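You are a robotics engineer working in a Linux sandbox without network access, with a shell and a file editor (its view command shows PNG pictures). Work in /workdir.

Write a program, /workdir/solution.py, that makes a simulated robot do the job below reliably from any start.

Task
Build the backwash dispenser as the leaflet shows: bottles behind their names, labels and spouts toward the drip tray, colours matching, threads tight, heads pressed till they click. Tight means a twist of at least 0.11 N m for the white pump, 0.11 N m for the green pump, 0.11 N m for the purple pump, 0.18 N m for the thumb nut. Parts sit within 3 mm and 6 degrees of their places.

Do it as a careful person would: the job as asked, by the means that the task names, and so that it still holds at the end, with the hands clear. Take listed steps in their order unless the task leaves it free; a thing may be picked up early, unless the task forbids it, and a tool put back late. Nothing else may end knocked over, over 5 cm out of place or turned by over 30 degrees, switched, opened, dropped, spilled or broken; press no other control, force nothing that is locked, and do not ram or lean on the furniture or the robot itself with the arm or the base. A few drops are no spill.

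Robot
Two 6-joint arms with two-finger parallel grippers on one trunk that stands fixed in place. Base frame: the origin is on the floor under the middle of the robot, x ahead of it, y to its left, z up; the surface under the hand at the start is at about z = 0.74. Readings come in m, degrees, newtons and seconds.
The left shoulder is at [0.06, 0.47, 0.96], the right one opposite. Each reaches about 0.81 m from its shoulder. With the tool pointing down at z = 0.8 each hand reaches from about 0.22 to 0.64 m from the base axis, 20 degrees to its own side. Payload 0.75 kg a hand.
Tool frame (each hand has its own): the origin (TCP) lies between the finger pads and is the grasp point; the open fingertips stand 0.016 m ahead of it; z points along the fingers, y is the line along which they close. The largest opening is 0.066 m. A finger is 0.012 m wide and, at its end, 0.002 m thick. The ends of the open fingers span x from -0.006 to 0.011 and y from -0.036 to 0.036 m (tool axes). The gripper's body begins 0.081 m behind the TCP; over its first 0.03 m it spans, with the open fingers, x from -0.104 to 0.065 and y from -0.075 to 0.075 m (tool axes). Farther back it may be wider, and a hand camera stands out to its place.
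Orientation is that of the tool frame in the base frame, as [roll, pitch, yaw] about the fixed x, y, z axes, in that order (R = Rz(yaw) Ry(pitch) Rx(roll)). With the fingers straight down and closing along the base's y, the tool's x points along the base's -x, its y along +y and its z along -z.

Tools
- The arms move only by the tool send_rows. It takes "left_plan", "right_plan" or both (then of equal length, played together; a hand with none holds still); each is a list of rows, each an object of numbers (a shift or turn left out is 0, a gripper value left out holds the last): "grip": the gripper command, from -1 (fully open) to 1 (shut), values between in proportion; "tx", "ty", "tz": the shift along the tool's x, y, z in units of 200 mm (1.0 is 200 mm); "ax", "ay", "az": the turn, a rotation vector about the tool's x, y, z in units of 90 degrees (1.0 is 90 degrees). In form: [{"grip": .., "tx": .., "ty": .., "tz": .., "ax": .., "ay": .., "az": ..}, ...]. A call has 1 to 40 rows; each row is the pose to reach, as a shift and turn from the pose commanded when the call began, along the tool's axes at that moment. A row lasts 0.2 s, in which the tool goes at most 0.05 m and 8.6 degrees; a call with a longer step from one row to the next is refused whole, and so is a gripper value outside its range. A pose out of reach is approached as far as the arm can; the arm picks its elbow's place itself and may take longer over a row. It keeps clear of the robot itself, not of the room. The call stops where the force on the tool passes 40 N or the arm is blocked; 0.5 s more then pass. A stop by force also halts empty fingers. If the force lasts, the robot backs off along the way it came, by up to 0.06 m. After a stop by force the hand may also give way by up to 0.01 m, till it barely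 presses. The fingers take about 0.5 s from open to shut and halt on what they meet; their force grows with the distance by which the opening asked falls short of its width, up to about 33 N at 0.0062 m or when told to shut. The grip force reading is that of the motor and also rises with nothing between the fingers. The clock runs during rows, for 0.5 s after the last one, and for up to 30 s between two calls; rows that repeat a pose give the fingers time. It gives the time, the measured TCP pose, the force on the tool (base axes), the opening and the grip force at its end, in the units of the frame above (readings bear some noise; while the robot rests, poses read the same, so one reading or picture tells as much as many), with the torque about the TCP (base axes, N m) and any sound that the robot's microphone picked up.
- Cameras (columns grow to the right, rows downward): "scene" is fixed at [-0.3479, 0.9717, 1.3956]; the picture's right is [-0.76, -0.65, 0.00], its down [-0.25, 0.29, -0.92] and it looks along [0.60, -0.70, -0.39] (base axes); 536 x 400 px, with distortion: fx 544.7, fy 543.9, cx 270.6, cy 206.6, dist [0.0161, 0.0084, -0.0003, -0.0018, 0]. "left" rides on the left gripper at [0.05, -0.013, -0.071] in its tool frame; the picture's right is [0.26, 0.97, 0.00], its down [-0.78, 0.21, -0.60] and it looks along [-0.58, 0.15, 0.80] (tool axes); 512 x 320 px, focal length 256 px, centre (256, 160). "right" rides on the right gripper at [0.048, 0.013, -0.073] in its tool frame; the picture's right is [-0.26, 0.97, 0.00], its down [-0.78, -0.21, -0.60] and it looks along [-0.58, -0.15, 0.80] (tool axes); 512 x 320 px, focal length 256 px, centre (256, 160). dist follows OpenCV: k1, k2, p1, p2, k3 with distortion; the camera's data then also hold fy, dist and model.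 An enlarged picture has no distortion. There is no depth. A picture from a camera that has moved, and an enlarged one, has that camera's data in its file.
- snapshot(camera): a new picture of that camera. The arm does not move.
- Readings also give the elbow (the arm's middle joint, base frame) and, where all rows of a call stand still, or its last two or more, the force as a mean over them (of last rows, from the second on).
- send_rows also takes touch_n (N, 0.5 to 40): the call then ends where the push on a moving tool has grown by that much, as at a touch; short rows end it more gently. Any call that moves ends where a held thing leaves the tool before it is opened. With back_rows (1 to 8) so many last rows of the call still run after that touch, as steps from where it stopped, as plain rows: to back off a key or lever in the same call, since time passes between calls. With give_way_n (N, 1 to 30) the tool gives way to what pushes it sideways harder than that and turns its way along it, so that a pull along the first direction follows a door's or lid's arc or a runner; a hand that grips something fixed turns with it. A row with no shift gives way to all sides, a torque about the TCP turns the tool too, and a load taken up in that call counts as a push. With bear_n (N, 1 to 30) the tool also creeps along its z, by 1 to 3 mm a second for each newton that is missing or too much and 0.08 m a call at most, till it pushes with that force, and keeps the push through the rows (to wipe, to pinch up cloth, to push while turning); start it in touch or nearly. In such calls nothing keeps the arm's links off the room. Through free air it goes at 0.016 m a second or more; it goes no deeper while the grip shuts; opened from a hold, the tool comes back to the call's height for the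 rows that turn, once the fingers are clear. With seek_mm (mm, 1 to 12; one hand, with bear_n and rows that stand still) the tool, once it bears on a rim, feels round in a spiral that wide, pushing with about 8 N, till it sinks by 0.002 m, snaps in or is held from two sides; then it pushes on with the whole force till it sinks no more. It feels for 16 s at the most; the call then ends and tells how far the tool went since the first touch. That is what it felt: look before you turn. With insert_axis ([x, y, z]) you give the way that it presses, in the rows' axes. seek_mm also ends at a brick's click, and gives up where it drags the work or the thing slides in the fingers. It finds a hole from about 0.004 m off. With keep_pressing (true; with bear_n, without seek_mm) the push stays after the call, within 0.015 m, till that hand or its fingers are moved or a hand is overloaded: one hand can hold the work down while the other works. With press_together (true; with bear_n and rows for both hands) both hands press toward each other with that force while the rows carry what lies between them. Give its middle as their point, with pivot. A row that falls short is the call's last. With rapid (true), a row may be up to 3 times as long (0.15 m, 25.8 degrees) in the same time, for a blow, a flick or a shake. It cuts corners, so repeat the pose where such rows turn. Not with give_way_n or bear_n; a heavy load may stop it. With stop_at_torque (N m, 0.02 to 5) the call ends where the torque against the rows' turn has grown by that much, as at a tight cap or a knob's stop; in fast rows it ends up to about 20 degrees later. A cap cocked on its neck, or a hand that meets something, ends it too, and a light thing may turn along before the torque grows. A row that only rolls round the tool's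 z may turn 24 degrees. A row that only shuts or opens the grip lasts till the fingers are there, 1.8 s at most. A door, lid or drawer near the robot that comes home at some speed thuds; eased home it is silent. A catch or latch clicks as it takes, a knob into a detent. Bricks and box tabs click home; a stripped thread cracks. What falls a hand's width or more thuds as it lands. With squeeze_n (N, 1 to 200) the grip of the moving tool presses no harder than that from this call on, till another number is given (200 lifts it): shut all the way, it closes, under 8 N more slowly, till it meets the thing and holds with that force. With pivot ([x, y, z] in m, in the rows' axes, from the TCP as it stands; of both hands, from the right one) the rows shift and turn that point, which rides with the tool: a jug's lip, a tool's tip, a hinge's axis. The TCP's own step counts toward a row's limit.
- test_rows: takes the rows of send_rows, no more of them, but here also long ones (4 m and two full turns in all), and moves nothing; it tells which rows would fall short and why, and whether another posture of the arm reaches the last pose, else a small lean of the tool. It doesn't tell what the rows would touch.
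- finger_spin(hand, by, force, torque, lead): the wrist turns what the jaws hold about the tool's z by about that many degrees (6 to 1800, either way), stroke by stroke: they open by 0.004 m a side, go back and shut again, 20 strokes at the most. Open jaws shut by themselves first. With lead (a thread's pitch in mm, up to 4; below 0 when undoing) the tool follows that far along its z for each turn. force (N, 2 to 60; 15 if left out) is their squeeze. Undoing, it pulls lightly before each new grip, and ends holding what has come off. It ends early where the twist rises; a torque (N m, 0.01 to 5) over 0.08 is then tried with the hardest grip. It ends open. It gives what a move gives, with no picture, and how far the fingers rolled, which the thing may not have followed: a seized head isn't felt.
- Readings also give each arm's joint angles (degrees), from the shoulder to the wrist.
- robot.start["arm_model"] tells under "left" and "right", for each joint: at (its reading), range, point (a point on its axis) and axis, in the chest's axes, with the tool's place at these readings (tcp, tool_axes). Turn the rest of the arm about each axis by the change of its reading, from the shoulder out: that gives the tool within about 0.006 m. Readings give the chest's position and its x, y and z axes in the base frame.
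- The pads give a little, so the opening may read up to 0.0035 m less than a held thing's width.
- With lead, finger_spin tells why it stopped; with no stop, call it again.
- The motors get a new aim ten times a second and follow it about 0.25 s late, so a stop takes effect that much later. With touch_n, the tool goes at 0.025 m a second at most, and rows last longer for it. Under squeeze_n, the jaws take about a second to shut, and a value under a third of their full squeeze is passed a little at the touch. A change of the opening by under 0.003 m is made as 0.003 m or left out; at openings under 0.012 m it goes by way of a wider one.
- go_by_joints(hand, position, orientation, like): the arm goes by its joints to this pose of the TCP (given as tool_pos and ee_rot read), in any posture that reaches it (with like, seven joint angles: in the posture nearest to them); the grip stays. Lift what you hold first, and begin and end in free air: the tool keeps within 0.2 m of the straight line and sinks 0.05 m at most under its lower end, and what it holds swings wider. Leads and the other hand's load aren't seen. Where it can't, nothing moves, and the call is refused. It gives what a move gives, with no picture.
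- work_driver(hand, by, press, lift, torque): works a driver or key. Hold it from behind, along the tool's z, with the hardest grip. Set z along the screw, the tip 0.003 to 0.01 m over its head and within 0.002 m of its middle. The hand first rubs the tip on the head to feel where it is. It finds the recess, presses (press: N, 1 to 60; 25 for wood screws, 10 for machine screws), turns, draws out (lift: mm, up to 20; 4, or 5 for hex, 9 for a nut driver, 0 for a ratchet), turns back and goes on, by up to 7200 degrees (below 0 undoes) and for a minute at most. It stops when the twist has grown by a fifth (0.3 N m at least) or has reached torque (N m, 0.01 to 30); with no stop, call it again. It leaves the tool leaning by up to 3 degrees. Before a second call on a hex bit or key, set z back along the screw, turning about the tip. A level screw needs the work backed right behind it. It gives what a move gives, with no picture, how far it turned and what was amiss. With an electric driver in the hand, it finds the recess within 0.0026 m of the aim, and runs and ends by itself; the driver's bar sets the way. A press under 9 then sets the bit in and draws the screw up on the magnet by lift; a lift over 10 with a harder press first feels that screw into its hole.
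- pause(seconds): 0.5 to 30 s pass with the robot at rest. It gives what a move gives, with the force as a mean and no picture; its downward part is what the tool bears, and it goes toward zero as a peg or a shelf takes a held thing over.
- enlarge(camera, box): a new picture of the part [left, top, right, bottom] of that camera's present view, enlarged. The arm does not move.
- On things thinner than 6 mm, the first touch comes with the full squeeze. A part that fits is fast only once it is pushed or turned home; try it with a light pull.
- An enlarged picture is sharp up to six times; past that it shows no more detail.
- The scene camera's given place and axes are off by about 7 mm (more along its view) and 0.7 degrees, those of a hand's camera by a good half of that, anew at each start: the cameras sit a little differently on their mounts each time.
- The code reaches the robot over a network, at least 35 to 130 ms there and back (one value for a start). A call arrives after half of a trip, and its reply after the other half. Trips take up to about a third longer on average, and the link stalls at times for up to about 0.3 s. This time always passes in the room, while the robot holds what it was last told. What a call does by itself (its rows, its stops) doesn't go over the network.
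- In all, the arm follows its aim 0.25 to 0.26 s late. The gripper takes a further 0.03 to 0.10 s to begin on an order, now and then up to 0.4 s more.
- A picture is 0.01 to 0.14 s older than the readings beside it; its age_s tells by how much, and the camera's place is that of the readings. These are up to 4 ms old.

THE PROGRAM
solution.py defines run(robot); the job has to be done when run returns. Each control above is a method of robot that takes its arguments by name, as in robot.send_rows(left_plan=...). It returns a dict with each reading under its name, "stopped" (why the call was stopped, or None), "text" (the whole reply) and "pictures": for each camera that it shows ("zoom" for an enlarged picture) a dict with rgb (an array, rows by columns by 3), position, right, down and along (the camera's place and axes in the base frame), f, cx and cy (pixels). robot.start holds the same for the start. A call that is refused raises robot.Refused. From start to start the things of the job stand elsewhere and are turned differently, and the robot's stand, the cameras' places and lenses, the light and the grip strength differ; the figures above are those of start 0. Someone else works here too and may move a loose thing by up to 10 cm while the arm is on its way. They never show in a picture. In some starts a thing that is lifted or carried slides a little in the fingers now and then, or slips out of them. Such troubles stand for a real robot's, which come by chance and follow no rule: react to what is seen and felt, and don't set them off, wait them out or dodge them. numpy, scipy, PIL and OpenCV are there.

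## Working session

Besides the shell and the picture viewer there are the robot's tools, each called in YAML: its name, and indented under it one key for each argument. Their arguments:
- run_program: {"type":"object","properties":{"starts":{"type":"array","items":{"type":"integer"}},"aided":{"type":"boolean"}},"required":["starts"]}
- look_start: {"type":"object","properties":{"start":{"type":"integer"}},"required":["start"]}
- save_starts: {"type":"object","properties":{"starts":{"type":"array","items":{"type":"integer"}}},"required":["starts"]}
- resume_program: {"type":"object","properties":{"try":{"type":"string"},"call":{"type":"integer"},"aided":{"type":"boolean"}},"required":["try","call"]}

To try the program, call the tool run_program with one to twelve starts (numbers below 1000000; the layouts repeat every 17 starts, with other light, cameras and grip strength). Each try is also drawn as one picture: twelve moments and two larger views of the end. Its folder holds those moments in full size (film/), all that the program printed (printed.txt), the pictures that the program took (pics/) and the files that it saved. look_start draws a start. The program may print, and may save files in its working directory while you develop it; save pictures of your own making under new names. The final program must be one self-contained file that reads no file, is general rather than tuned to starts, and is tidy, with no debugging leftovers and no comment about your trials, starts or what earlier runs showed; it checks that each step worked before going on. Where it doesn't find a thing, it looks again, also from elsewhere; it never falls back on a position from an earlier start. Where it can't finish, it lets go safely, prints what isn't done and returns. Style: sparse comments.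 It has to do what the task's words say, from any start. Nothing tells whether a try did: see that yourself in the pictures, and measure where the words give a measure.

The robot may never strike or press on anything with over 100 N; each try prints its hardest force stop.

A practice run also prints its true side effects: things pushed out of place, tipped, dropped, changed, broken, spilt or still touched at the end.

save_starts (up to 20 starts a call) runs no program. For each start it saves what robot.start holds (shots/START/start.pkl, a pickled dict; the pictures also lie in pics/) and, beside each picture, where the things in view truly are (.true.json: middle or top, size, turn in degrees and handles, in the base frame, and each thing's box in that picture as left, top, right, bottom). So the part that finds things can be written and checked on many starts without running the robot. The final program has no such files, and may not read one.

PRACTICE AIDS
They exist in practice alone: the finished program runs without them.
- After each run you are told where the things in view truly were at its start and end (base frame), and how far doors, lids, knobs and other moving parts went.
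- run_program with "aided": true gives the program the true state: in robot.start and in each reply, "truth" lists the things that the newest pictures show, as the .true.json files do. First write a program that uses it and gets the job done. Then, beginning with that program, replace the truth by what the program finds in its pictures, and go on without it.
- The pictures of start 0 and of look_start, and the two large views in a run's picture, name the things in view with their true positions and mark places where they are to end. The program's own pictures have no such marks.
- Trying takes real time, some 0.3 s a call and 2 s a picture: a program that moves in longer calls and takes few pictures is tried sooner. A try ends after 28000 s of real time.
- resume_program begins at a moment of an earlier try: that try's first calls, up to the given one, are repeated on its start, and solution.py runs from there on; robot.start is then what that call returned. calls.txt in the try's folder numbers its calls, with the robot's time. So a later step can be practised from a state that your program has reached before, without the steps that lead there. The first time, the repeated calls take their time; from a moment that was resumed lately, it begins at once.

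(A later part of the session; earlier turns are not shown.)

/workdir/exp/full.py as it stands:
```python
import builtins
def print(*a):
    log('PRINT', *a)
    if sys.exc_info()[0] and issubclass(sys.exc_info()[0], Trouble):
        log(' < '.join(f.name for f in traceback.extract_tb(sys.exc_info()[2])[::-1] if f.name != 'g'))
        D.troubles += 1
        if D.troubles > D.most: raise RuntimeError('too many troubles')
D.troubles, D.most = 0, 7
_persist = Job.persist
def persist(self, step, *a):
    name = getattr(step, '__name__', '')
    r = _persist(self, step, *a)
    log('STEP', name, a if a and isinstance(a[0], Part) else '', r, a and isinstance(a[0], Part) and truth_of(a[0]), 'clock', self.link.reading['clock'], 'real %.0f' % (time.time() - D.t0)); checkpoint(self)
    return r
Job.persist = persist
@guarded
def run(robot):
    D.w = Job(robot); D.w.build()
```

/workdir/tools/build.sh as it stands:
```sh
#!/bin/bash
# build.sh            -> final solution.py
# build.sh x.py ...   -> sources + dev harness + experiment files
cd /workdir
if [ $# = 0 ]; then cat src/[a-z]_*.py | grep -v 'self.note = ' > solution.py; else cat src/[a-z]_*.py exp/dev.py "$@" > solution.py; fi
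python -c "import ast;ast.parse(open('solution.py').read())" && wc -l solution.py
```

```bash
cd /workdir && cat src/g_world.py src/h_find.py
```

```text
# ---------------------------------------------------------------- getting about and getting one's bearings

SIGHT_LINES = np.array([pointing(azimuth, slant, roll) for slant in (0, 15, 30, 45, 60)
                        for azimuth in range(0, 360, 30 if slant else 360) for roll in range(0, 360, 30)])
ERROR_MODES = np.c_[np.diag([0.3, 0.35, 0.35, 0.5, 0.5, 0.5, 0.5, 0.7, 0.3]), [-1.0, 0, 0, 2.8, 0, 0, 0, 0, 0],
                    [0, 0.85, -1.3, 0, 1.7, 0, 0, 0, 0], [0, 0, 0, 0, 0, 2.4, 0, 0, 0]]


def whitener(cov):
    return np.linalg.inv(np.linalg.cholesky(cov))


class Bearings:
    """Knows where the hands truly are and moves them through free air."""

    def __init__(self, robot):
        self.link = Link(robot)
        self.arms = self.link.arms
        self.stand = Part('stand', shift(0.55, 0, TABLE))
        self.leaflet = Part('leaflet', shift(0.63, 0, TABLE))
        self.leaflet.attach(self.stand)
        self.things, self.sightings = [self.stand, self.leaflet], []
        self.bench, self.floor, self.bounds = self.stand.T, TABLE + 0.13, (-0.55, 0.7)
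        self.parked, self.chance, self.leaflet_seen = [], np.random.default_rng(0), 10

    def other(self, arm):
        return self.arms[arm is self.arms[0]]

    def inland(self, X):
        """How far points are from the bench's edges."""
        x, y, _ = np.moveaxis(apply(inv(self.bench), X), -1, 0)
        return np.min([x + 0.27, 0.36 - x, 0.63 - abs(y)], axis=0)

    def bodies(self, *without):
        return [b for b in self.things if b not in without] + [b for arm in self.arms for b in (arm.fingers, arm.body)]

    def space(self, *without, arm=None):
        bodies = [b for b in self.things if b not in without and not (arm and b is arm.held)]
        return Space(bodies + ([self.other(arm).body, self.other(arm).fingers] if arm else []), self.bounds, self.floor)

    def go(self, arm, q, speed=1.0):
        other = self.other(arm)
        if other not in self.parked:
            self.travel(other, self.parking(other))
        self.parked = [other]
        self.travel(arm, q, speed)

    def parking(self, arm):
        return arm.ik(shift(0.3, 0.39 * arm.side, 1.12) @ pointing(-18 * arm.side, 10))

    def travel(self, arm, q, speed=1.0):
        if q is None:
            raise Trouble(f'the {arm} arm finds no place to look from')
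        if arm.astray or arm.flipped:
            arm.reset(self.parking(arm) if arm.flipped else arm.q)
        arm.trust_joints()
        arm.rebase()
        stopped = arm.follow(self.space(arm=arm).route(arm, q, round(float(arm.gap)), self.inland), speed)
        arm.rebase()
        if stopped:
            raise Trouble(f'the {arm} arm was stopped on its way: {stopped}')

    def vantage(self, arm, X, weights, targets, distances, others, near=0.33, wish=None):
        """The share of the weighted points that the arm's camera can see at best, and the posture for it."""
        eye = arm.camera.rel[:3, 3]
        sight = shift(*eye) @ align(EZ, (0.004, 0, 0.016) - eye)
        H = np.vstack([shift(*t) @ SIGHT_LINES @ shift(z=-d) @ inv(sight) for t in targets for d in distances])
        Q = arm.joints(H)
        keep = (strain(Q) < 4) & (H[:, 2, 3] > self.floor + 0.04)
        H, Q = H[keep], Q[keep]
        C = H @ arm.camera.rel
        c = (X - C[:, None, :3, 3]) @ C[:, :3, :3]
        gain = arm.sees(c) * np.minimum(near / norm(c), 1) ** 2 * weights
        gain *= np.exp(-0.05 * strain(Q) - np.abs(Q - arm.q).max(1) / 1500)[:, None]
        if wish:
            gain *= wish(Q, C)[:, None]
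        best, space, bound = (0, None), self.space(arm=arm), gain.sum(1)
        for k in np.argsort(-bound)[:400]:
            if bound[k] <= 1.03 * best[0]:
                break
            if space.travel_room(arm, Q[k], WIDEST).min() > 20:
                best = max(best, (gain[k] @ ~hidden(C[k, :3, 3], X, others), Q[k]), key=lambda b: b[0])
        return best

    def fit_camera(self, arm):
        """Finds how the camera sits on the hand, from the fingers' outlines."""
        given, pairs = {arm.camera: arm.camera.rel}, []
        for gap in (14, 40, WIDEST):
            arm.grip(gap)
            pairs.append((arm.picture(), Node(np.eye(4), arm.hand, finger_shape(round(float(arm.gap), 1)))))
        wide, fingers = pairs[-1]
        T = search(wide, fingers, [arm.hand.T @ shift(z=z * MM) for z in range(-9, 10, 3)], 14, on_table=False)[0][1]
        arm.camera.rel = inv(T) @ arm.camera.T
        for reach in (8, 5, 3):
            fit = Fit([], [], {arm.camera: spread(3.5, 0.3)}, (), reach, given, pairs)
        arm.map_view(wide)
        return np.mean([fit.score(body) for _, body in pairs])

    def sight_stand(self, arm, wide, reach):
        probe, best = Node(self.stand.T, None, self.stand.shape), (0, None)
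        steps = np.arange(-reach, reach + 1, 60) * MM
        poses = [self.stand.T @ flat(x, y, 0, yaw) for x in steps for y in steps for yaw in range(-20, 21, 4)]
        for _, probe.rel in search(wide, probe, poses, 60, [arm.fingers], 7):
            for span in (18, 10, 5):
                fit = Fit([wide], [probe], {probe: spread(20, 5)}, [arm.fingers], span)
            best = max(best, (fit.score(probe), probe.T), key=lambda b: b[0])
            if best[0] > 0.82:
                break
        if best[0] < 0.68:
            return False
        probe.T = best[1]
        pics = [wide] + arm.enlarge(wide, apply(probe.T, probe.shape.corners))
        fit = Fit(pics, [probe], {arm.hand: spread(20, 5)}, [arm.fingers], 2.5)
        self.sightings.append((arm, arm.q, inv(probe.T) @ arm.hand.T, whitener(fit.cov(arm.hand) + spread(1, 0.2))))
        around = apply(probe.T, [(x, y, 0) for x in np.arange(-0.2, 0.1, 0.03) for y in np.arange(-0.3, 0.3, 0.03)])
        arm.casts += wide.at(wide.hues[..., :2], around[wide.shows(around, [probe, arm.fingers])]).tolist()
        self.solve_joints()
        return True

    def sight_leaflet(self, arm, wide):
        probe, others = Node(np.eye(4), None, self.leaflet.shape), [arm.fingers, self.stand]
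        poses = [self.stand.T @ flat(x, y, 0, yaw) for x in (0.12, 0.18, 0.24) for y in np.arange(-0.18, 0.19, 0.06)
                 for yaw in range(-12, 13, 6)]
        for _, probe.T in search(wide, probe, poses, 35, others, 6, 2):
            for span in (16, 8, 4):
                fit = Fit([wide], [probe], {probe: spread((20, 20, 2), (0.3, 0.3, 3))}, others, span)
            seen = fit.seen.get(probe, 0) * fit.score(probe) ** 6
            if seen > self.leaflet_seen and fit.cov(probe)[1, 1] < (4 * MM) ** 2:
                self.leaflet_seen, self.leaflet.T = seen, probe.T

    def solve_joints(self):
        """Fits the stand's place and both arms' joint errors to the sightings of the stand."""
        prior = whitener(ERROR_MODES @ ERROR_MODES.T)

        def residuals(x):
            S, errors = flat(*x[:2] * MM, TABLE, x[2]), dict(zip(self.arms, x[3:].reshape(2, -1)))
            return np.concatenate([prior @ e for e in errors.values()] + [
                W @ twist(inv(S @ H) @ arm.fk(q + arm.offsets(q, errors[arm]))) for arm, q, H, W in self.sightings])
        x = np.r_[self.stand.p[:2] / MM, yaw_of(self.stand.T), self.arms[0].errors, self.arms[1].errors]
        x = least_squares(residuals, x, loss='soft_l1', f_scale=2.5, ftol=1e-4).x
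        misfit = norm(residuals(x)[18:].reshape(-1, 6))
        if len(misfit) > 3 and misfit.max() > 8:
            del self.sightings[misfit.argmax()]
            return self.solve_joints()
        self.stand.T = flat(*x[:2] * MM, TABLE, x[2])
        for arm, errors in zip(self.arms, x[3:].reshape(2, -1)):
            arm.errors = errors
            arm.trust_joints()

    def calibrate(self):
        X = self.stand.shape.edges[::25, :3]
        for arm in self.arms:
            been, camera = [], 0

            def novelty(Q, C):
                apart = np.min([norm((Q - q) * (2, 2, 1, 1, 1, 1)) for q in been] + [np.full(len(Q), 150)], axis=0)
                return (apart + 30) * (C[:, 2, 3] > TABLE + 0.26) * (1 if self.sightings else C[:, 2, 3] - TABLE)
            while sum(s[0] is arm for s in self.sightings) < 5:
                if len(been) == 12:
                    raise Trouble(f'the {arm} camera does not find the stand')
                distances = (0.3, 0.36) if self.sightings else (0.4,)
                been.append(self.vantage(arm, apply(self.stand.T, X), 1, [self.stand.p], distances, (), 0.4, novelty)[1])
                if camera < 0.6:
                    self.go(arm, self.parking(arm) + (0, 5 * len(been), -5 * len(been), 0, 0, 0))
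                    arm.reset(arm.q)
                    camera = self.fit_camera(arm)
                self.go(arm, been[-1])
                wide = arm.picture()
                if self.sight_stand(arm, wide, 30 if self.sightings else 120) and self.leaflet_seen < 50:
                    self.sight_leaflet(arm, wide)
        self.leaflet.attach(None)


# ---------------------------------------------------------------- finding things

# For each kind: the tint of its bulk, that patch's height, least width and greatest distance from the middle (mm),
# and the step and period of the turns to try.
LOOKS = dict(holder=(WOOD, 105, 18, 90, 6, 180), bottle=(AMBER, 70, 25, 45, 10, 90),
             bar=(WHITE, 22, 20, 130, 3, 180), tray=(DARK, 10, 25, 95, 4, 180), grid=(WHITE | DARK, 12, 20, 95, 4, 180),
             pump=(OWN, 20, 13, 16, 6, 360), head=(OWN, 14, 12, 12, 12, 360), nut=(BRASS, 12, 10, 14, 360, 360))
SMALL, ROUND = ('pump', 'head', 'nut'), ('pump', 'nut')
LABELS = dict(white=((-0.04, 0.07), 0.055), green=((-0.29, -0.15), 0.15), purple=((0.13, 0.5), 0.22))


def grounded(shape, T):
    return shift(z=-apply(T, shape.corners)[:, 2].min()) @ T


def restings(part):
    """How a thing may lie, with its bulk over the origin."""
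    if part.kind == 'pump':
        lying = [(17, 83), (17, 91), (17, 101), (29, 76)] + part.fallen * [(19, 114), (22, 128), (26, 143)]
        return [shift(z=z * MM) @ turn(EY, tilt) @ shift(z=-10 * MM) for z, tilt in lying]
    sides = dict(bottle=[turn(EY, 90)], nut=[turn(EY, tilt) for tilt in (39, 90, 180)],
                 head=[turn(EY, -19), turn(EX, 180)] + [turn(EX, 83 * k) @ turn(EZ, 13 * k) for k in (-1, 1)])
    bulk = shift(z=-part.shape.middle[2])
    return ([shift(z=z * MM) for z in ((14, 0) if part.kind == 'bar' else (0,))]
            + [grounded(part.shape, T @ bulk) for T in part.fallen * sides.get(part.kind, [])])


def looseness(part):
    spin = 0.01 if part.kind in ROUND else 5
    return spread(4, (5, 5, spin)) if part.kind == 'pump' or part.fallen else spread((4, 4, 0.2), (0.1, 0.1, spin))


def overlap(a, b):
    """How deep two bodies reach into each other, in mm."""
    if norm(a.middle - b.middle) > a.shape.radius + b.shape.radius + 0.01:
        return -10.0
    return -min(u.shape.distance(apply(inv(u.T) @ v.T, v.shape.points)).min() for u, v in ((a, b), (b, a))) / MM


def silhouette(pic, bodies):
    mask = np.zeros(pic.size[::-1], np.uint8)
    for body in bodies:
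        for hull in body.shape.hulls:
            X = apply(body.T, hull)
            if pic.local(X)[:, 2].max() > 0:
                cv2.fillConvexPoly(mask, cv2.convexHull(np.clip(pic.project(X), -3e4, 3e4).astype(np.int32)), 1)
    return cv2.dilate(mask, np.ones((7, 7))) > 0


class World(Bearings):
    """Knows where the things are; self.things holds those that are found."""

    def __init__(self, robot):
        super().__init__(robot)
        kinds = ['holder', 'bottle', 'bottle', 'bottle', 'tray', 'grid', 'bar', 'nut', 'nut']
        self.parts = [Part(kind, np.eye(4)) for kind in kinds]
        self.parts += [Part(kind, np.eye(4), colour) for colour in reversed(TINTS) for kind in ('pump', 'head')]
        self.names = Node(np.eye(4), self.stand, SHAPES['names'])
        self.rough = set()

    def all(self, kind, colour=None):
        return [part for part in self.parts if part.kind == kind and colour in (None, part.colour)]

    def missing(self):
        return [part for part in self.parts if part not in self.things]

    def solids(self, part):
        return [b for b in self.things if b is not part and b.kind not in ('leaflet', 'rest')]

    def seeds(self, arm, wide, part):
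        """Places where the picture shows enough of the part's colour and no known thing accounts for it."""
        tint, height, width, reach = LOOKS[part.kind][:4]
        beneath = ['stand', 'tray', 'holder'] * (part.kind in SMALL)
        if part.fallen and not tint & DARK:
            beneath += ['stand', 'tray', 'grid', 'rest'] + ['bar'] * (part.colour != 'white')
        known = [arm.fingers] + [self.names] * (not part.fallen) + [b for b in self.things if b.kind not in beneath]
        X = wide.lift(np.dstack(np.meshgrid(*map(np.arange, wide.size))), TABLE + height * MM)
        mask = (wide.tints & (tint or TINTS[part.colour]) > 0) & ~silhouette(wide, known) & (self.inland(X) > -0.02)
        mask &= norm(X - wide.camera.p) < 0.6
        mask = cv2.morphologyEx(mask.astype(np.uint8), cv2.MORPH_CLOSE, np.ones((5, 5)))
        thick = 2 * cv2.distanceTransform(np.pad(mask, 1), cv2.DIST_L2, 3)[1:-1, 1:-1] * wide.local(X)[..., 2] / wide.f
        merit = np.where(thick > width * MM, np.minimum(thick / (width * MM), 2.2) + thick, 0)
        if part.colour == 'white':
            merit *= np.exp(2 * wide.shades[..., 2])
        for _ in range(3):
            if merit.max() > 0:
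                seed = X.reshape(-1, 3)[merit.argmax()]
                merit[norm(X - seed) < max(1.3 * reach, 25) * MM] = 0
                yield seed
        if part.fallen and wide.inside(wide.project(np.r_[part.p[:2], TABLE])):
            yield np.r_[part.p[:2], TABLE + height * MM]

    def guesses(self, wide, part, seed):
        """Poses in which the part would show at the seed."""
        step, period = LOOKS[part.kind][4:]
        for z in (0, 11, 20, 30, 114) if part.fallen else (0,):
            p = np.r_[wide.lift(wide.project(seed), seed[2] + z * MM)[:2], TABLE + z * MM]
            if not z or min(b.shape.distance(apply(inv(b.T), [p]))[0] for b in self.solids(part)) < part.shape.radius / 2:
                for T in restings(part):
                    yaws = range(0, period, step) if abs(T[2, 2]) > 0.99 else range(0, 360, min(step, 15))
                    yield from (flat(*p, yaw) @ T for yaw in yaws)

    def likeness(self, wide, part, fit):
        """How far edges and colours bear a part out; zero if they speak against it."""
        others, X = self.bodies(part), apply(part.T, part.shape.spots)
        shown = wide.shows(X, others)
        tints = wide.at(wide.tints, X)
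        colours = (tints & part.tints > 0)[shown].sum() / max(shown.sum(), 1)
        bare = (tints == BARE)[shown].sum() / max(shown.sum(), 1)
        in_view = wide.shows(apply(part.T, part.shape.edges[::4, :3]), others).mean()
        if (fit.score(part) < 0.74 or colours < 0.35 or in_view < 0.5 or bare > (0.3 if part.kind in SMALL else 0.12)
                or max(overlap(part, b) for b in self.solids(part)) > 8):
            return 0
        if part.kind == 'bar' and not part.fallen:
            rests = [b for b in self.things if b.kind == 'rest']
            on_rest = all((np.abs(apply(inv(b.T), part.p)[:2]) < (0.03, 0.1)).all() for b in rests)
            if on_rest != (part.p[2] > TABLE + 7 * MM):
                return 0
        return fit.score(part) + 0.3 * colours

    def locate(self, arm, wide, part, poses, reach):
        """Tries the poses, each slid by up to some mm, and keeps the best if the pictures bear it out."""
        others, hand, best = self.bodies(part), arm.hand.rel, (0, part.T)
        found = search(wide, part, poses, reach, others, 2 if part.kind in SMALL else 4, 3)
        found = [T for score, T in found if score > max(0.3, found[0][0] - 0.08)]
        if not found:
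            return False
        pics = arm.enlarge(wide, np.vstack([apply(T, part.shape.corners) for T in found])) or [wide]
        if part.kind not in SMALL:
            step = 1.5 * MM / norm(part.shape.corners[:, :2]).max() / DEG
            poses = [about(apply(T, part.shape.middle), turn(EZ, k * step)) @ T for T in found for k in range(-4, 5)]
            found = [T for _, T in search(pics[0], part, poses, 9, others, 1.2, 4)]
        for part.T in found:
            for span in (6, 2.5):
                fit = Fit(pics, [part], {part: looseness(part), arm.hand: spread((1, 1, 2.5), 0.3)}, others, span,
                          {arm.hand: hand})
            best = max(best, (self.likeness(wide, part, fit), part.T), key=lambda b: b[0])
            arm.hand.rel = hand
        part.T = best[1]
        if best[0]:
            whole = wide.shows(apply(part.T, part.shape.spots), [arm.fingers]).all()
            near = norm(wide.camera.p - part.middle) < 0.42
            (self.rough.discard if whole and near and best[0] > 1.05 else self.rough.add)(part)
        return best[0] > 0

    def discover(self, arm, wide):
        failed = set()
        for part in self.missing():
            for seed in () if repr(part) in failed else self.seeds(arm, wide, part):
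                if self.locate(arm, wide, part, list(self.guesses(wide, part, seed)), LOOKS[part.kind][3]):
                    self.things.append(part)
                    break
            else:
                failed.add(repr(part))
        self.read_labels(wide)

    def lose(self, part):
        self.things.remove(part)
        part.attach(None)
        if part.kind == 'bottle':
            part.shape, part.colour, part.faces = SHAPES['bottle'], None, {0, 1, 2, 3}

    def survey(self, near=None):
        """Looks over the bench, from ever new places, till nothing is missing."""
        X = apply(self.bench, [(x, y, 0.015) for x in np.arange(-0.26, 0.3, 0.03) for y in np.arange(-0.6, 0.61, 0.03)])
        weights = np.ones(len(X)) if near is None else 0.004 + np.exp(-(norm((X - near)[:, :2]) / 0.13) ** 2)
        for view in range(32):
            missing = self.missing()
            if not missing or (view > 15 and missing == self.all('holder')):
                self.parts = [part for part in self.parts if part not in missing]
                self.floor = TABLE
                return
            self.floor = TABLE + (0.13 if any(part.shape.hi[2] > 0.1 for part in missing) else 0.06)
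            if view in (10, 20):
                for part in [p for p in self.things if p.kind in SMALL and not p.parent and (view > 10 or p in self.rough)]:
                    self.recheck(part)
                weights = np.sqrt(weights)
            targets = X[self.chance.choice(len(X), 9, p=weights / weights.sum())]
            views = [(self.vantage(arm, X, weights * (0.6 if arm in self.parked else 1), targets,
                                   (0.33 if view < 12 else 0.26,), self.things), arm) for arm in self.arms]
            (_, q), arm = max(views, key=lambda v: v[0][0])
            self.go(arm, q)
            wide = arm.picture()
            self.discover(arm, wide)
            c = wide.local(X)
            seen = arm.sees(c) * np.minimum(0.33 / norm(c), 1) ** 2
            weights *= 1 - seen * np.where(hidden(arm.camera.p, X, self.things), 0.35, 0.8)
        raise Trouble(f'cannot find: {self.missing()}')

    def view(self, part):
        """Takes a wide picture from where the part shows best."""
        X = apply(part.T, part.shape.middle + 1.25 * (part.shape.points[::7] - part.shape.middle))
        X[:, 2] = np.maximum(X[:, 2], TABLE + 0.01)
        far = 0.18 + part.shape.radius * 0.8
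        targets = part.middle + self.chance.normal(0, (0.02, 0.02, 0), (2, 3))
        views = [(self.vantage(arm, X, 0.85 if arm in self.parked else 1, targets, far * np.array([1, 1.3, 1.7]),
                               self.solids(part), far, lambda Q, C: np.minimum(0.7 + np.abs(Q - arm.q).max(1) / 100, 1)), arm)
                 for arm in self.arms]
        (_, q), arm = max(views, key=lambda v: v[0][0])
        self.go(arm, q)
        return arm, arm.picture()

    def recheck(self, part):
        arm, wide = self.view(part)
        poses = [about(part.middle, turn(EZ, k * LOOKS[part.kind][4])) @ part.T for k in (-1, 0, 1)]
        if self.locate(arm, wide, part, poses, LOOKS[part.kind][3] * 0.6 + 20 if part in self.rough else 20):
            self.read_labels(wide)
            return True
        self.lose(part)
        self.discover(arm, wide)
        return False

    def inspect(self, part):
        """Looks closely at a part that lies on the bench, and for it if it is gone."""
        for _ in range(3):
            if part in self.things and self.recheck(part):
                return
            self.survey(part.middle)

    def regain(self):
        for part in self.missing():
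            self.survey(part.middle)

    def label(self, bottle, face):
        """Points on the label if it is on this face, and the way the face looks."""
        F = bottle.T @ turn(EZ, 90 * face)
        return apply(F, np.array([(-27.5, y, z) for z in range(23, 75, 7) for y in range(-10, 11, 5)]) * MM), -F[:3, 0]

    def read_labels(self, wide):
        bottles = [bottle for bottle in self.all('bottle') if bottle in self.things]
        for bottle in bottles:
            if bottle.shape is SHAPES['labelled']:
                continue
            probe = Node(bottle.T, None, bottle.shape)
            for span in (8, 3):
                fit = Fit([wide], [probe], {probe: spread((5, 5, 1), (0.3, 0.3, 1))}, self.bodies(bottle), span)
            for face in range(4) if fit.score(probe) > 0.6 else ():
                X, normal = self.label(probe, face)
                shown = wide.shows(X, self.bodies(bottle))
                if shown.mean() > 0.4 and unit(wide.camera.p - X.mean(0)) @ normal > 0.22:
                    shades = wide.at(wide.shades, X[shown])
                    r, b, _ = np.median(shades[shades[:, 2] >= np.median(shades[:, 2])], axis=0)
                    for colour, (hue, slack) in LABELS.items():
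                        if norm(np.subtract((r, b), hue)) < slack and self.all('bottle', colour) in ([], [bottle]):
                            bottle.colour, bottle.faces, bottle.shape = colour, {face}, SHAPES['labelled']
                    sure = len(bottles) == 3 and norm(wide.camera.p - bottle.middle) < 0.4
                    if r > 0.03 and b < 0.05 and sure and len(bottle.faces) > 1:
                        bottle.faces.discard(face)
            if len(bottle.faces) == 1:
                bottle.T, bottle.faces = bottle.T @ turn(EZ, 90 * bottle.faces.pop()), {0}
        unread = [bottle for bottle in self.all('bottle') if not bottle.colour]
        if len(unread) == 1:
            unread[0].colour, = set(LABELS) - {bottle.colour for bottle in self.all('bottle')}

    def seek_label(self, bottle):
        """Looks at the faces not yet seen; tells whether the label is known after that."""
        for face in list(bottle.faces) * 2:
            if face in bottle.faces and not (bottle.colour and len(bottle.faces) == 1):
                X, normal = self.label(bottle, face)
                targets = X.mean(0) + self.chance.normal(0, 0.04, (4, 3))
                views = [(self.vantage(arm, X, 1 / len(X), targets, (0.17, 0.22, 0.3), self.things, 0.3,
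                                       lambda Q, C: np.clip(unit(C[:, :3, 3] - X.mean(0)) @ normal - 0.25, 0, 0.3)), arm)
                         for arm in self.arms]
                (gain, q), arm = max(views, key=lambda v: v[0][0])
                if gain > 0.005:
                    self.go(arm, q)
                    self.read_labels(arm.picture())
        return bottle.colour and len(bottle.faces) == 1

    def explore(self):
        self.calibrate()
        self.bench = self.stand.T
        self.bounds = self.stand.p[1] - 0.55, self.stand.p[1] + 0.7
        self.survey()
        outermost = min(apply(part.T, part.shape.corners)[:, 1].min() for part in self.parts)
        self.bounds = min(self.bounds[0], outermost - 0.13), self.bounds[1]
        for part in self.parts:
            if part in self.rough:
                self.inspect(part)
        bar, = self.all('bar')
        self.things.append(Part('rest', flat(*bar.p[:2], TABLE, yaw_of(bar.T))))
```

```bash
cd /workdir && cat exp/dev.py exp/spies.py && cat tools/o.sh
```

```text
# ======================================================================== DEV HARNESS
import pickle, sys, time, traceback, os, builtins
np.set_printoptions(precision=2, suppress=True, linewidth=200)
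cv2.setNumThreads(1)
class D: f = None; n = 0; truth = {}; calls = []; w = None; t0 = 0; save = True; edges = False
def log(*a):
    if D.f is None: D.f = open('out.txt', 'w', buffering=1)
    builtins.print('[%d]' % D.n, *a, file=D.f)
def ps(T): return '%s yaw %.1f tilt %.1f' % ((T[:3, 3] / MM).round(1), yaw_of(T), tilt_of(T))
def tw(d): return '%s mm %s deg' % ((d[:3] / MM).round(2), (d[3:] / DEG).round(2))
def kind_of(name):
    for k in ('holder', 'head', 'pump', 'stand', 'bottle', 'tray', 'grid', 'nut'):
        if k in name: return k
    return 'bar' if name == 'locking bar' else None
def colour_of(name):
    return dict(white='white', green='green', purple='purple', shampoo='white', conditioner='green', toner='purple').get(name.split()[0])
def true_pose(t):
    k = kind_of(t['name']); T = flat(*t['centre'][:2], t['foot_top_z'][0], t['yaw'] + 90)
    return T @ shift(0.0165) if k == 'head' else T
def note_truth(L):
    for t in L or []:
        key = t['name']
        if 'nut' in key:
            old = [k for k in D.truth if 'nut' in k and norm(np.subtract(D.truth[k]['centre'], t['centre'])) < 0.02]
            key = old[0] if old else 'thumb nut %d' % len(D.truth)
        D.truth[key] = dict(t, n=D.n)
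_call = Link.call
def call(self, name, **a):
    D.n += 1
    cmd = {arm.name: [arm.ik(arm.command @ untwist(np.array([r.get(k, 0) for k in ('tx', 'ty', 'tz', 'ax', 'ay', 'az')]) * np.repeat([0.2, np.pi / 2], 3))) for r in a[arm.name + '_plan']] for arm in self.arms if arm.name + '_plan' in a}
    r = _call(self, name, **a)
    note_truth(r.get('truth'))
    D.calls.append(dict(n=D.n, name=name, cmd=cmd, q={arm.name: arm.q for arm in self.arms}, opt={k: (len(v) if 'plan' in k else v) for k, v in a.items()}, **{k: v for k, v in r.items() if k not in ('pictures', 'truth')}))
    if r.get('stopped') or r.get('heard'): log('   *', name, (r.get('stopped') or '')[:90], r.get('heard'))
    return r
Link.call = call
def state():
    return [(b.kind, b.colour, b.T) for b in D.w.things]
_picture = Arm.picture
def picture(self, box=None):
    p = _picture(self, box); p.n = D.n
    if D.save:
        pickle.dump(dict(jpg=cv2.imencode('.jpg', p.rgb[..., ::-1], [cv2.IMWRITE_JPEG_QUALITY, 97, cv2.IMWRITE_JPEG_SAMPLING_FACTOR, cv2.IMWRITE_JPEG_SAMPLING_FACTOR_444])[1], f=p.f, cx=p.centre[0] + .5, cy=p.centre[1] + .5, box=box,
            arm=self.name, q=self.q, gap=self.gap, H=self.hand.T, mount=self.camera.rel, things=state(), truth=self.link.reading.get('truth'),
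            held=self.held and D.w.things.index(self.held)), open('p%05d%s.pkl' % (D.n, 'w' if box is None else 'z'), 'wb'))
    return p
Arm.picture = picture
def spy(cls, name, show=lambda r, *a, **k: r):
    f = getattr(cls, name)
    def g(*a, **k):
        r = f(*a, **k); log(name, show(r, *a, **k)); return r
    g.__name__ = name; setattr(cls, name, g)
def guarded(main):
    def run(robot):
        D.t0 = time.time(); note_truth(robot.start.get('truth'))
        try: main(robot)
        except Exception: log(traceback.format_exc()); builtins.print(traceback.format_exc().splitlines()[-1])
        log('end: real %.0f s, cpu %.0f s, clock %s' % (time.time() - D.t0, time.process_time(), D.calls and D.calls[-1].get('clock')))
        pickle.dump(dict(calls=D.calls, truth=D.truth), open('log.pkl', 'wb'))
    return run
def checkpoint(w):
    """state to go on from with resume_program (call number in the file name)"""
    nodes = w.things + [p for p in w.parts if p not in w.things]
    def ref(n): return None if n is None else nodes.index(n) if n in nodes else 'left' if n is w.arms[0].pinch else 'right'
    S = dict(nodes=[(b.kind, b.shape is SHAPES['labelled'], ref(b.parent), {k: v for k, v in vars(b).items() if k not in ('shape', 'parent')}) for b in nodes],
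             things=len(w.things), parts=[nodes.index(p) for p in w.parts], world={k: getattr(w, k) for k in ('bench', 'bounds', 'floor')}, truth=D.truth, n=D.n,
             pinch=[a.pinch.rel for a in w.arms], extra={k: getattr(w, k) for k in ('holder_trail',) if hasattr(w, k)}, parked=[a.name for a in w.parked], reading={k: v for k, v in w.link.reading.items() if k not in ('pictures', 'truth')},
             arms=[(ref(a.held), a.camera.rel, {k: v for k, v in vars(a).items() if k not in ('link', 'held') and not isinstance(v, Node)}) for a in w.arms])
    pickle.dump(S, open('state%05d.pkl' % D.n, 'wb')); log('checkpoint', D.n)
def restore(cls, robot, file=None):
    fresh = file is None
    if fresh: file = '/workdir/states/%s.pkl' % os.getcwd().split('start')[-1]
    S = pickle.load(open(file, 'rb'))
    class R:
        start = dict(S['reading'], pictures=pickle.load(open('/workdir/shots/0/start.pkl', 'rb'))['pictures'])
        def __getattr__(self, k): return getattr(robot, k)
    w = D.w = cls(robot if fresh else R()); nodes = [Part(k[0], np.eye(4)) for k in S['nodes']]
    def deref(r): return None if r is None else nodes[r] if isinstance(r, int) else w.arms[r == 'right'].pinch
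    for b, (kind, lab, parent, v) in zip(nodes, S['nodes']):
        vars(b).update(v); b.parent = deref(parent)
        if lab: b.shape = SHAPES['labelled']
    w.things, w.parts = nodes[:S['things']], [nodes[i] for i in S['parts']]; w.stand, w.leaflet = nodes[:2]; w.names.parent = w.stand
    vars(w).update(S['world']); w.parked = [a for a in w.arms if a.name in S['parked']]; D.truth, D.n = S['truth'], S['n']
    vars(w).update(S.get('extra', {}))
    for a, T in zip(w.arms, S.get('pinch', [])): a.pinch.rel = T
    for a, (held, mount, v) in zip(w.arms, S['arms']):
        if fresh: v = {k: v[k] for k in ('errors', 'casts', 'view', 'bias')}; w.parked = []; D.n = 0
        vars(a).update(v); a.camera.rel = mount; a.held = deref(held); a.update()
    for a in w.arms if fresh else (): w.travel(a, w.parking(a)); a.reset(a.q); w.parked = list(w.arms)
    return w
spy(Handling, 'track', lambda r, w, arm, part, *a: (bool(r), part, '%.2f %.0f' % w.note[:2], tw(w.note[2]), tw(w.note[3])))
spy(Handling, 'measure', lambda r, w, arm, *a: ('%.2f %.0f' % (r, w.note[0]), tw(w.note[1]), 'sd', tw(w.note[2]), 'gap %.1f' % arm.gap, arm.force))
spy(Handling, 'find_stand', lambda r, w, arm: (arm, '%.2f' % w.note[0], tw(w.note[1]), ps(w.stand.T)))
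spy(Handling, 'take', lambda r, w, p, m: (r, p, 'gap %.1f of %.1f' % (m.arm.gap, m.width), tw(twist(inv(p.T @ m.grasp) @ m.arm.hand.T))))
spy(Fetching, 'plan', lambda m, w, p, *a: m and '==== %s %s cost %.1f %s grasp %s lean %.0f/%.0f q %s %s' % (p, m.arm, m.cost, 'relay' if m.then else 'direct', ps(m.grasp), 180 - tilt_of(p.T @ m.grasp), 180 - tilt_of(m.goal @ m.grasp), m.arm.joints(p.T @ m.grasp).round(), m.arm.joints(m.goal @ m.grasp).round()))
spy(World, 'discover', lambda r, w, arm, wide: (arm, wide.n, w.missing()))
spy(World, 'recheck', lambda r, w, part, *a: (r, part, part in w.rough, ps(part.T)))
spy(Fetching, 'drag', lambda r, w, h, goal: (ps(h.T), ps(goal)))
def true_off(part):
    """truth of the part in the true stand's axes"""
    T = [t for t in D.truth.values() if kind_of(t['name']) == part.kind and part.colour in (None, colour_of(t['name'])) and t['n'] > D.n - 5]
    if not T or 'dispenser stand' not in D.truth: return ''
    t = min(T, key=lambda t: norm(t['centre'] - part.middle)); S = D.truth['dispenser stand']
    P = frame(D.w.stand.T, (*S['centre'][:2], TABLE)) @ inv(D.w.stand.T) @ part.T
    return 'err %s tilt %s' % (((apply(P, part.shape.middle) - t['centre']) / MM).round(1), t['tilt'])
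spy(Job, 'sight', lambda f, w, arm, part, seat, *a: '%s sc %.2f F %s %s' % (w.off(part, seat.T), f, arm.force, true_off(part)))
_edge = Arm.edge
def edge(self, T, scale, point):
    r = _edge(self, T, scale, point); m = -self.miss(getattr(self, 'final', T), point)
    D.edges and log('   e', (m / margins(1, 1)).round(1), self.taut[:3].round(1), self.force)
    return r
Arm.edge = edge
_sink = Arm.sink
def sink(self, T, *a, **k):
    self.final = T; r = _sink(self, T, *a, **k); del self.final; log('sink', r, (-self.miss(T, a[1]) / margins(1, 1)).round(1), self.force); return r
Arm.sink = sink
spy(Arm, 'wiggle', lambda r, a, T, point, *b, **k: ((-a.miss(T, point) / margins(1, 1)).round(1), a.force))
def START(): return int(os.getcwd().split("start")[-1]) if "start" in os.getcwd() else 0
def truth_of(part):
    T = [t for t in D.w.link.reading.get('truth') or [] if kind_of(t['name']) == part.kind]
    t = min(T, key=lambda t: norm(t['centre'] - part.middle)) if T else None
    return t and (t['centre'], t['foot_top_z'], t['yaw'], t['tilt'])
spy(Handling, 'find_hand', lambda f, w, arm, *a, **k: (tw(w.note), ' '.join('%s %.2f/%.0f' % (b.kind, f.score(b), s) for b, s in f.seen.items() if s > 8)))
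spy(Job, 'wrench', lambda r, w, p: (p, r[0], 'lean %.0f' % (180 - tilt_of(r[1])), r[2], r[0].joints(shift(*p.p) @ r[1]).round(), r[0].joints(shift(*p.p) @ turn(EZ, -r[2]) @ r[1]).round()))
_swing = Job.swing
def swing(w, arm, H, axis, start, end, *a, **k):
    r = _swing(w, arm, H, axis, start, end, *a, **k)
    if end < start: log('stroke', end, k.get('stop_at_torque'), bool(r), 'tz %.2f went %.0f' % (arm.torque[2], yaw_of(arm.hand.T @ inv(H))), (apply(inv(w.stand.T), axis) / MM).round(1), arm.gap)
    return r
Job.swing = swing
spy(Job, 'examine', lambda r, w, p: (r, p))
spy(Handling, 'haul', lambda r, w, arm, T, *a: (tw(arm.miss(T, (0, 0, 0))), arm.force, arm.gap))
#!/bin/bash
# o.sh run start [from] [to] [pattern]: compact log
awk -v a=${3:-0} -v b=${4:-999999} '{ if (match($0,/^\[[0-9]+\]/)) n=substr($0,2,RLENGTH-2)+0; if (n>=a && n<=b) print }' /workdir/runs/0$1_start$2/out.txt | grep -E "${5:-.}" | sed "s/  */ /g; s/\[ /[/g; s/ \]/]/g; s/'//g; s/array//" | cut -c1-${W:-170}
```

```bash
cd /workdir && tools/build.sh exp/spies.py exp/full.py && df -h /workdir | tail -1 && du -sh runs
```

```text
2863 solution.py
/dev/vda        252G  6.3G   75G   8% /
4.9G	runs
```

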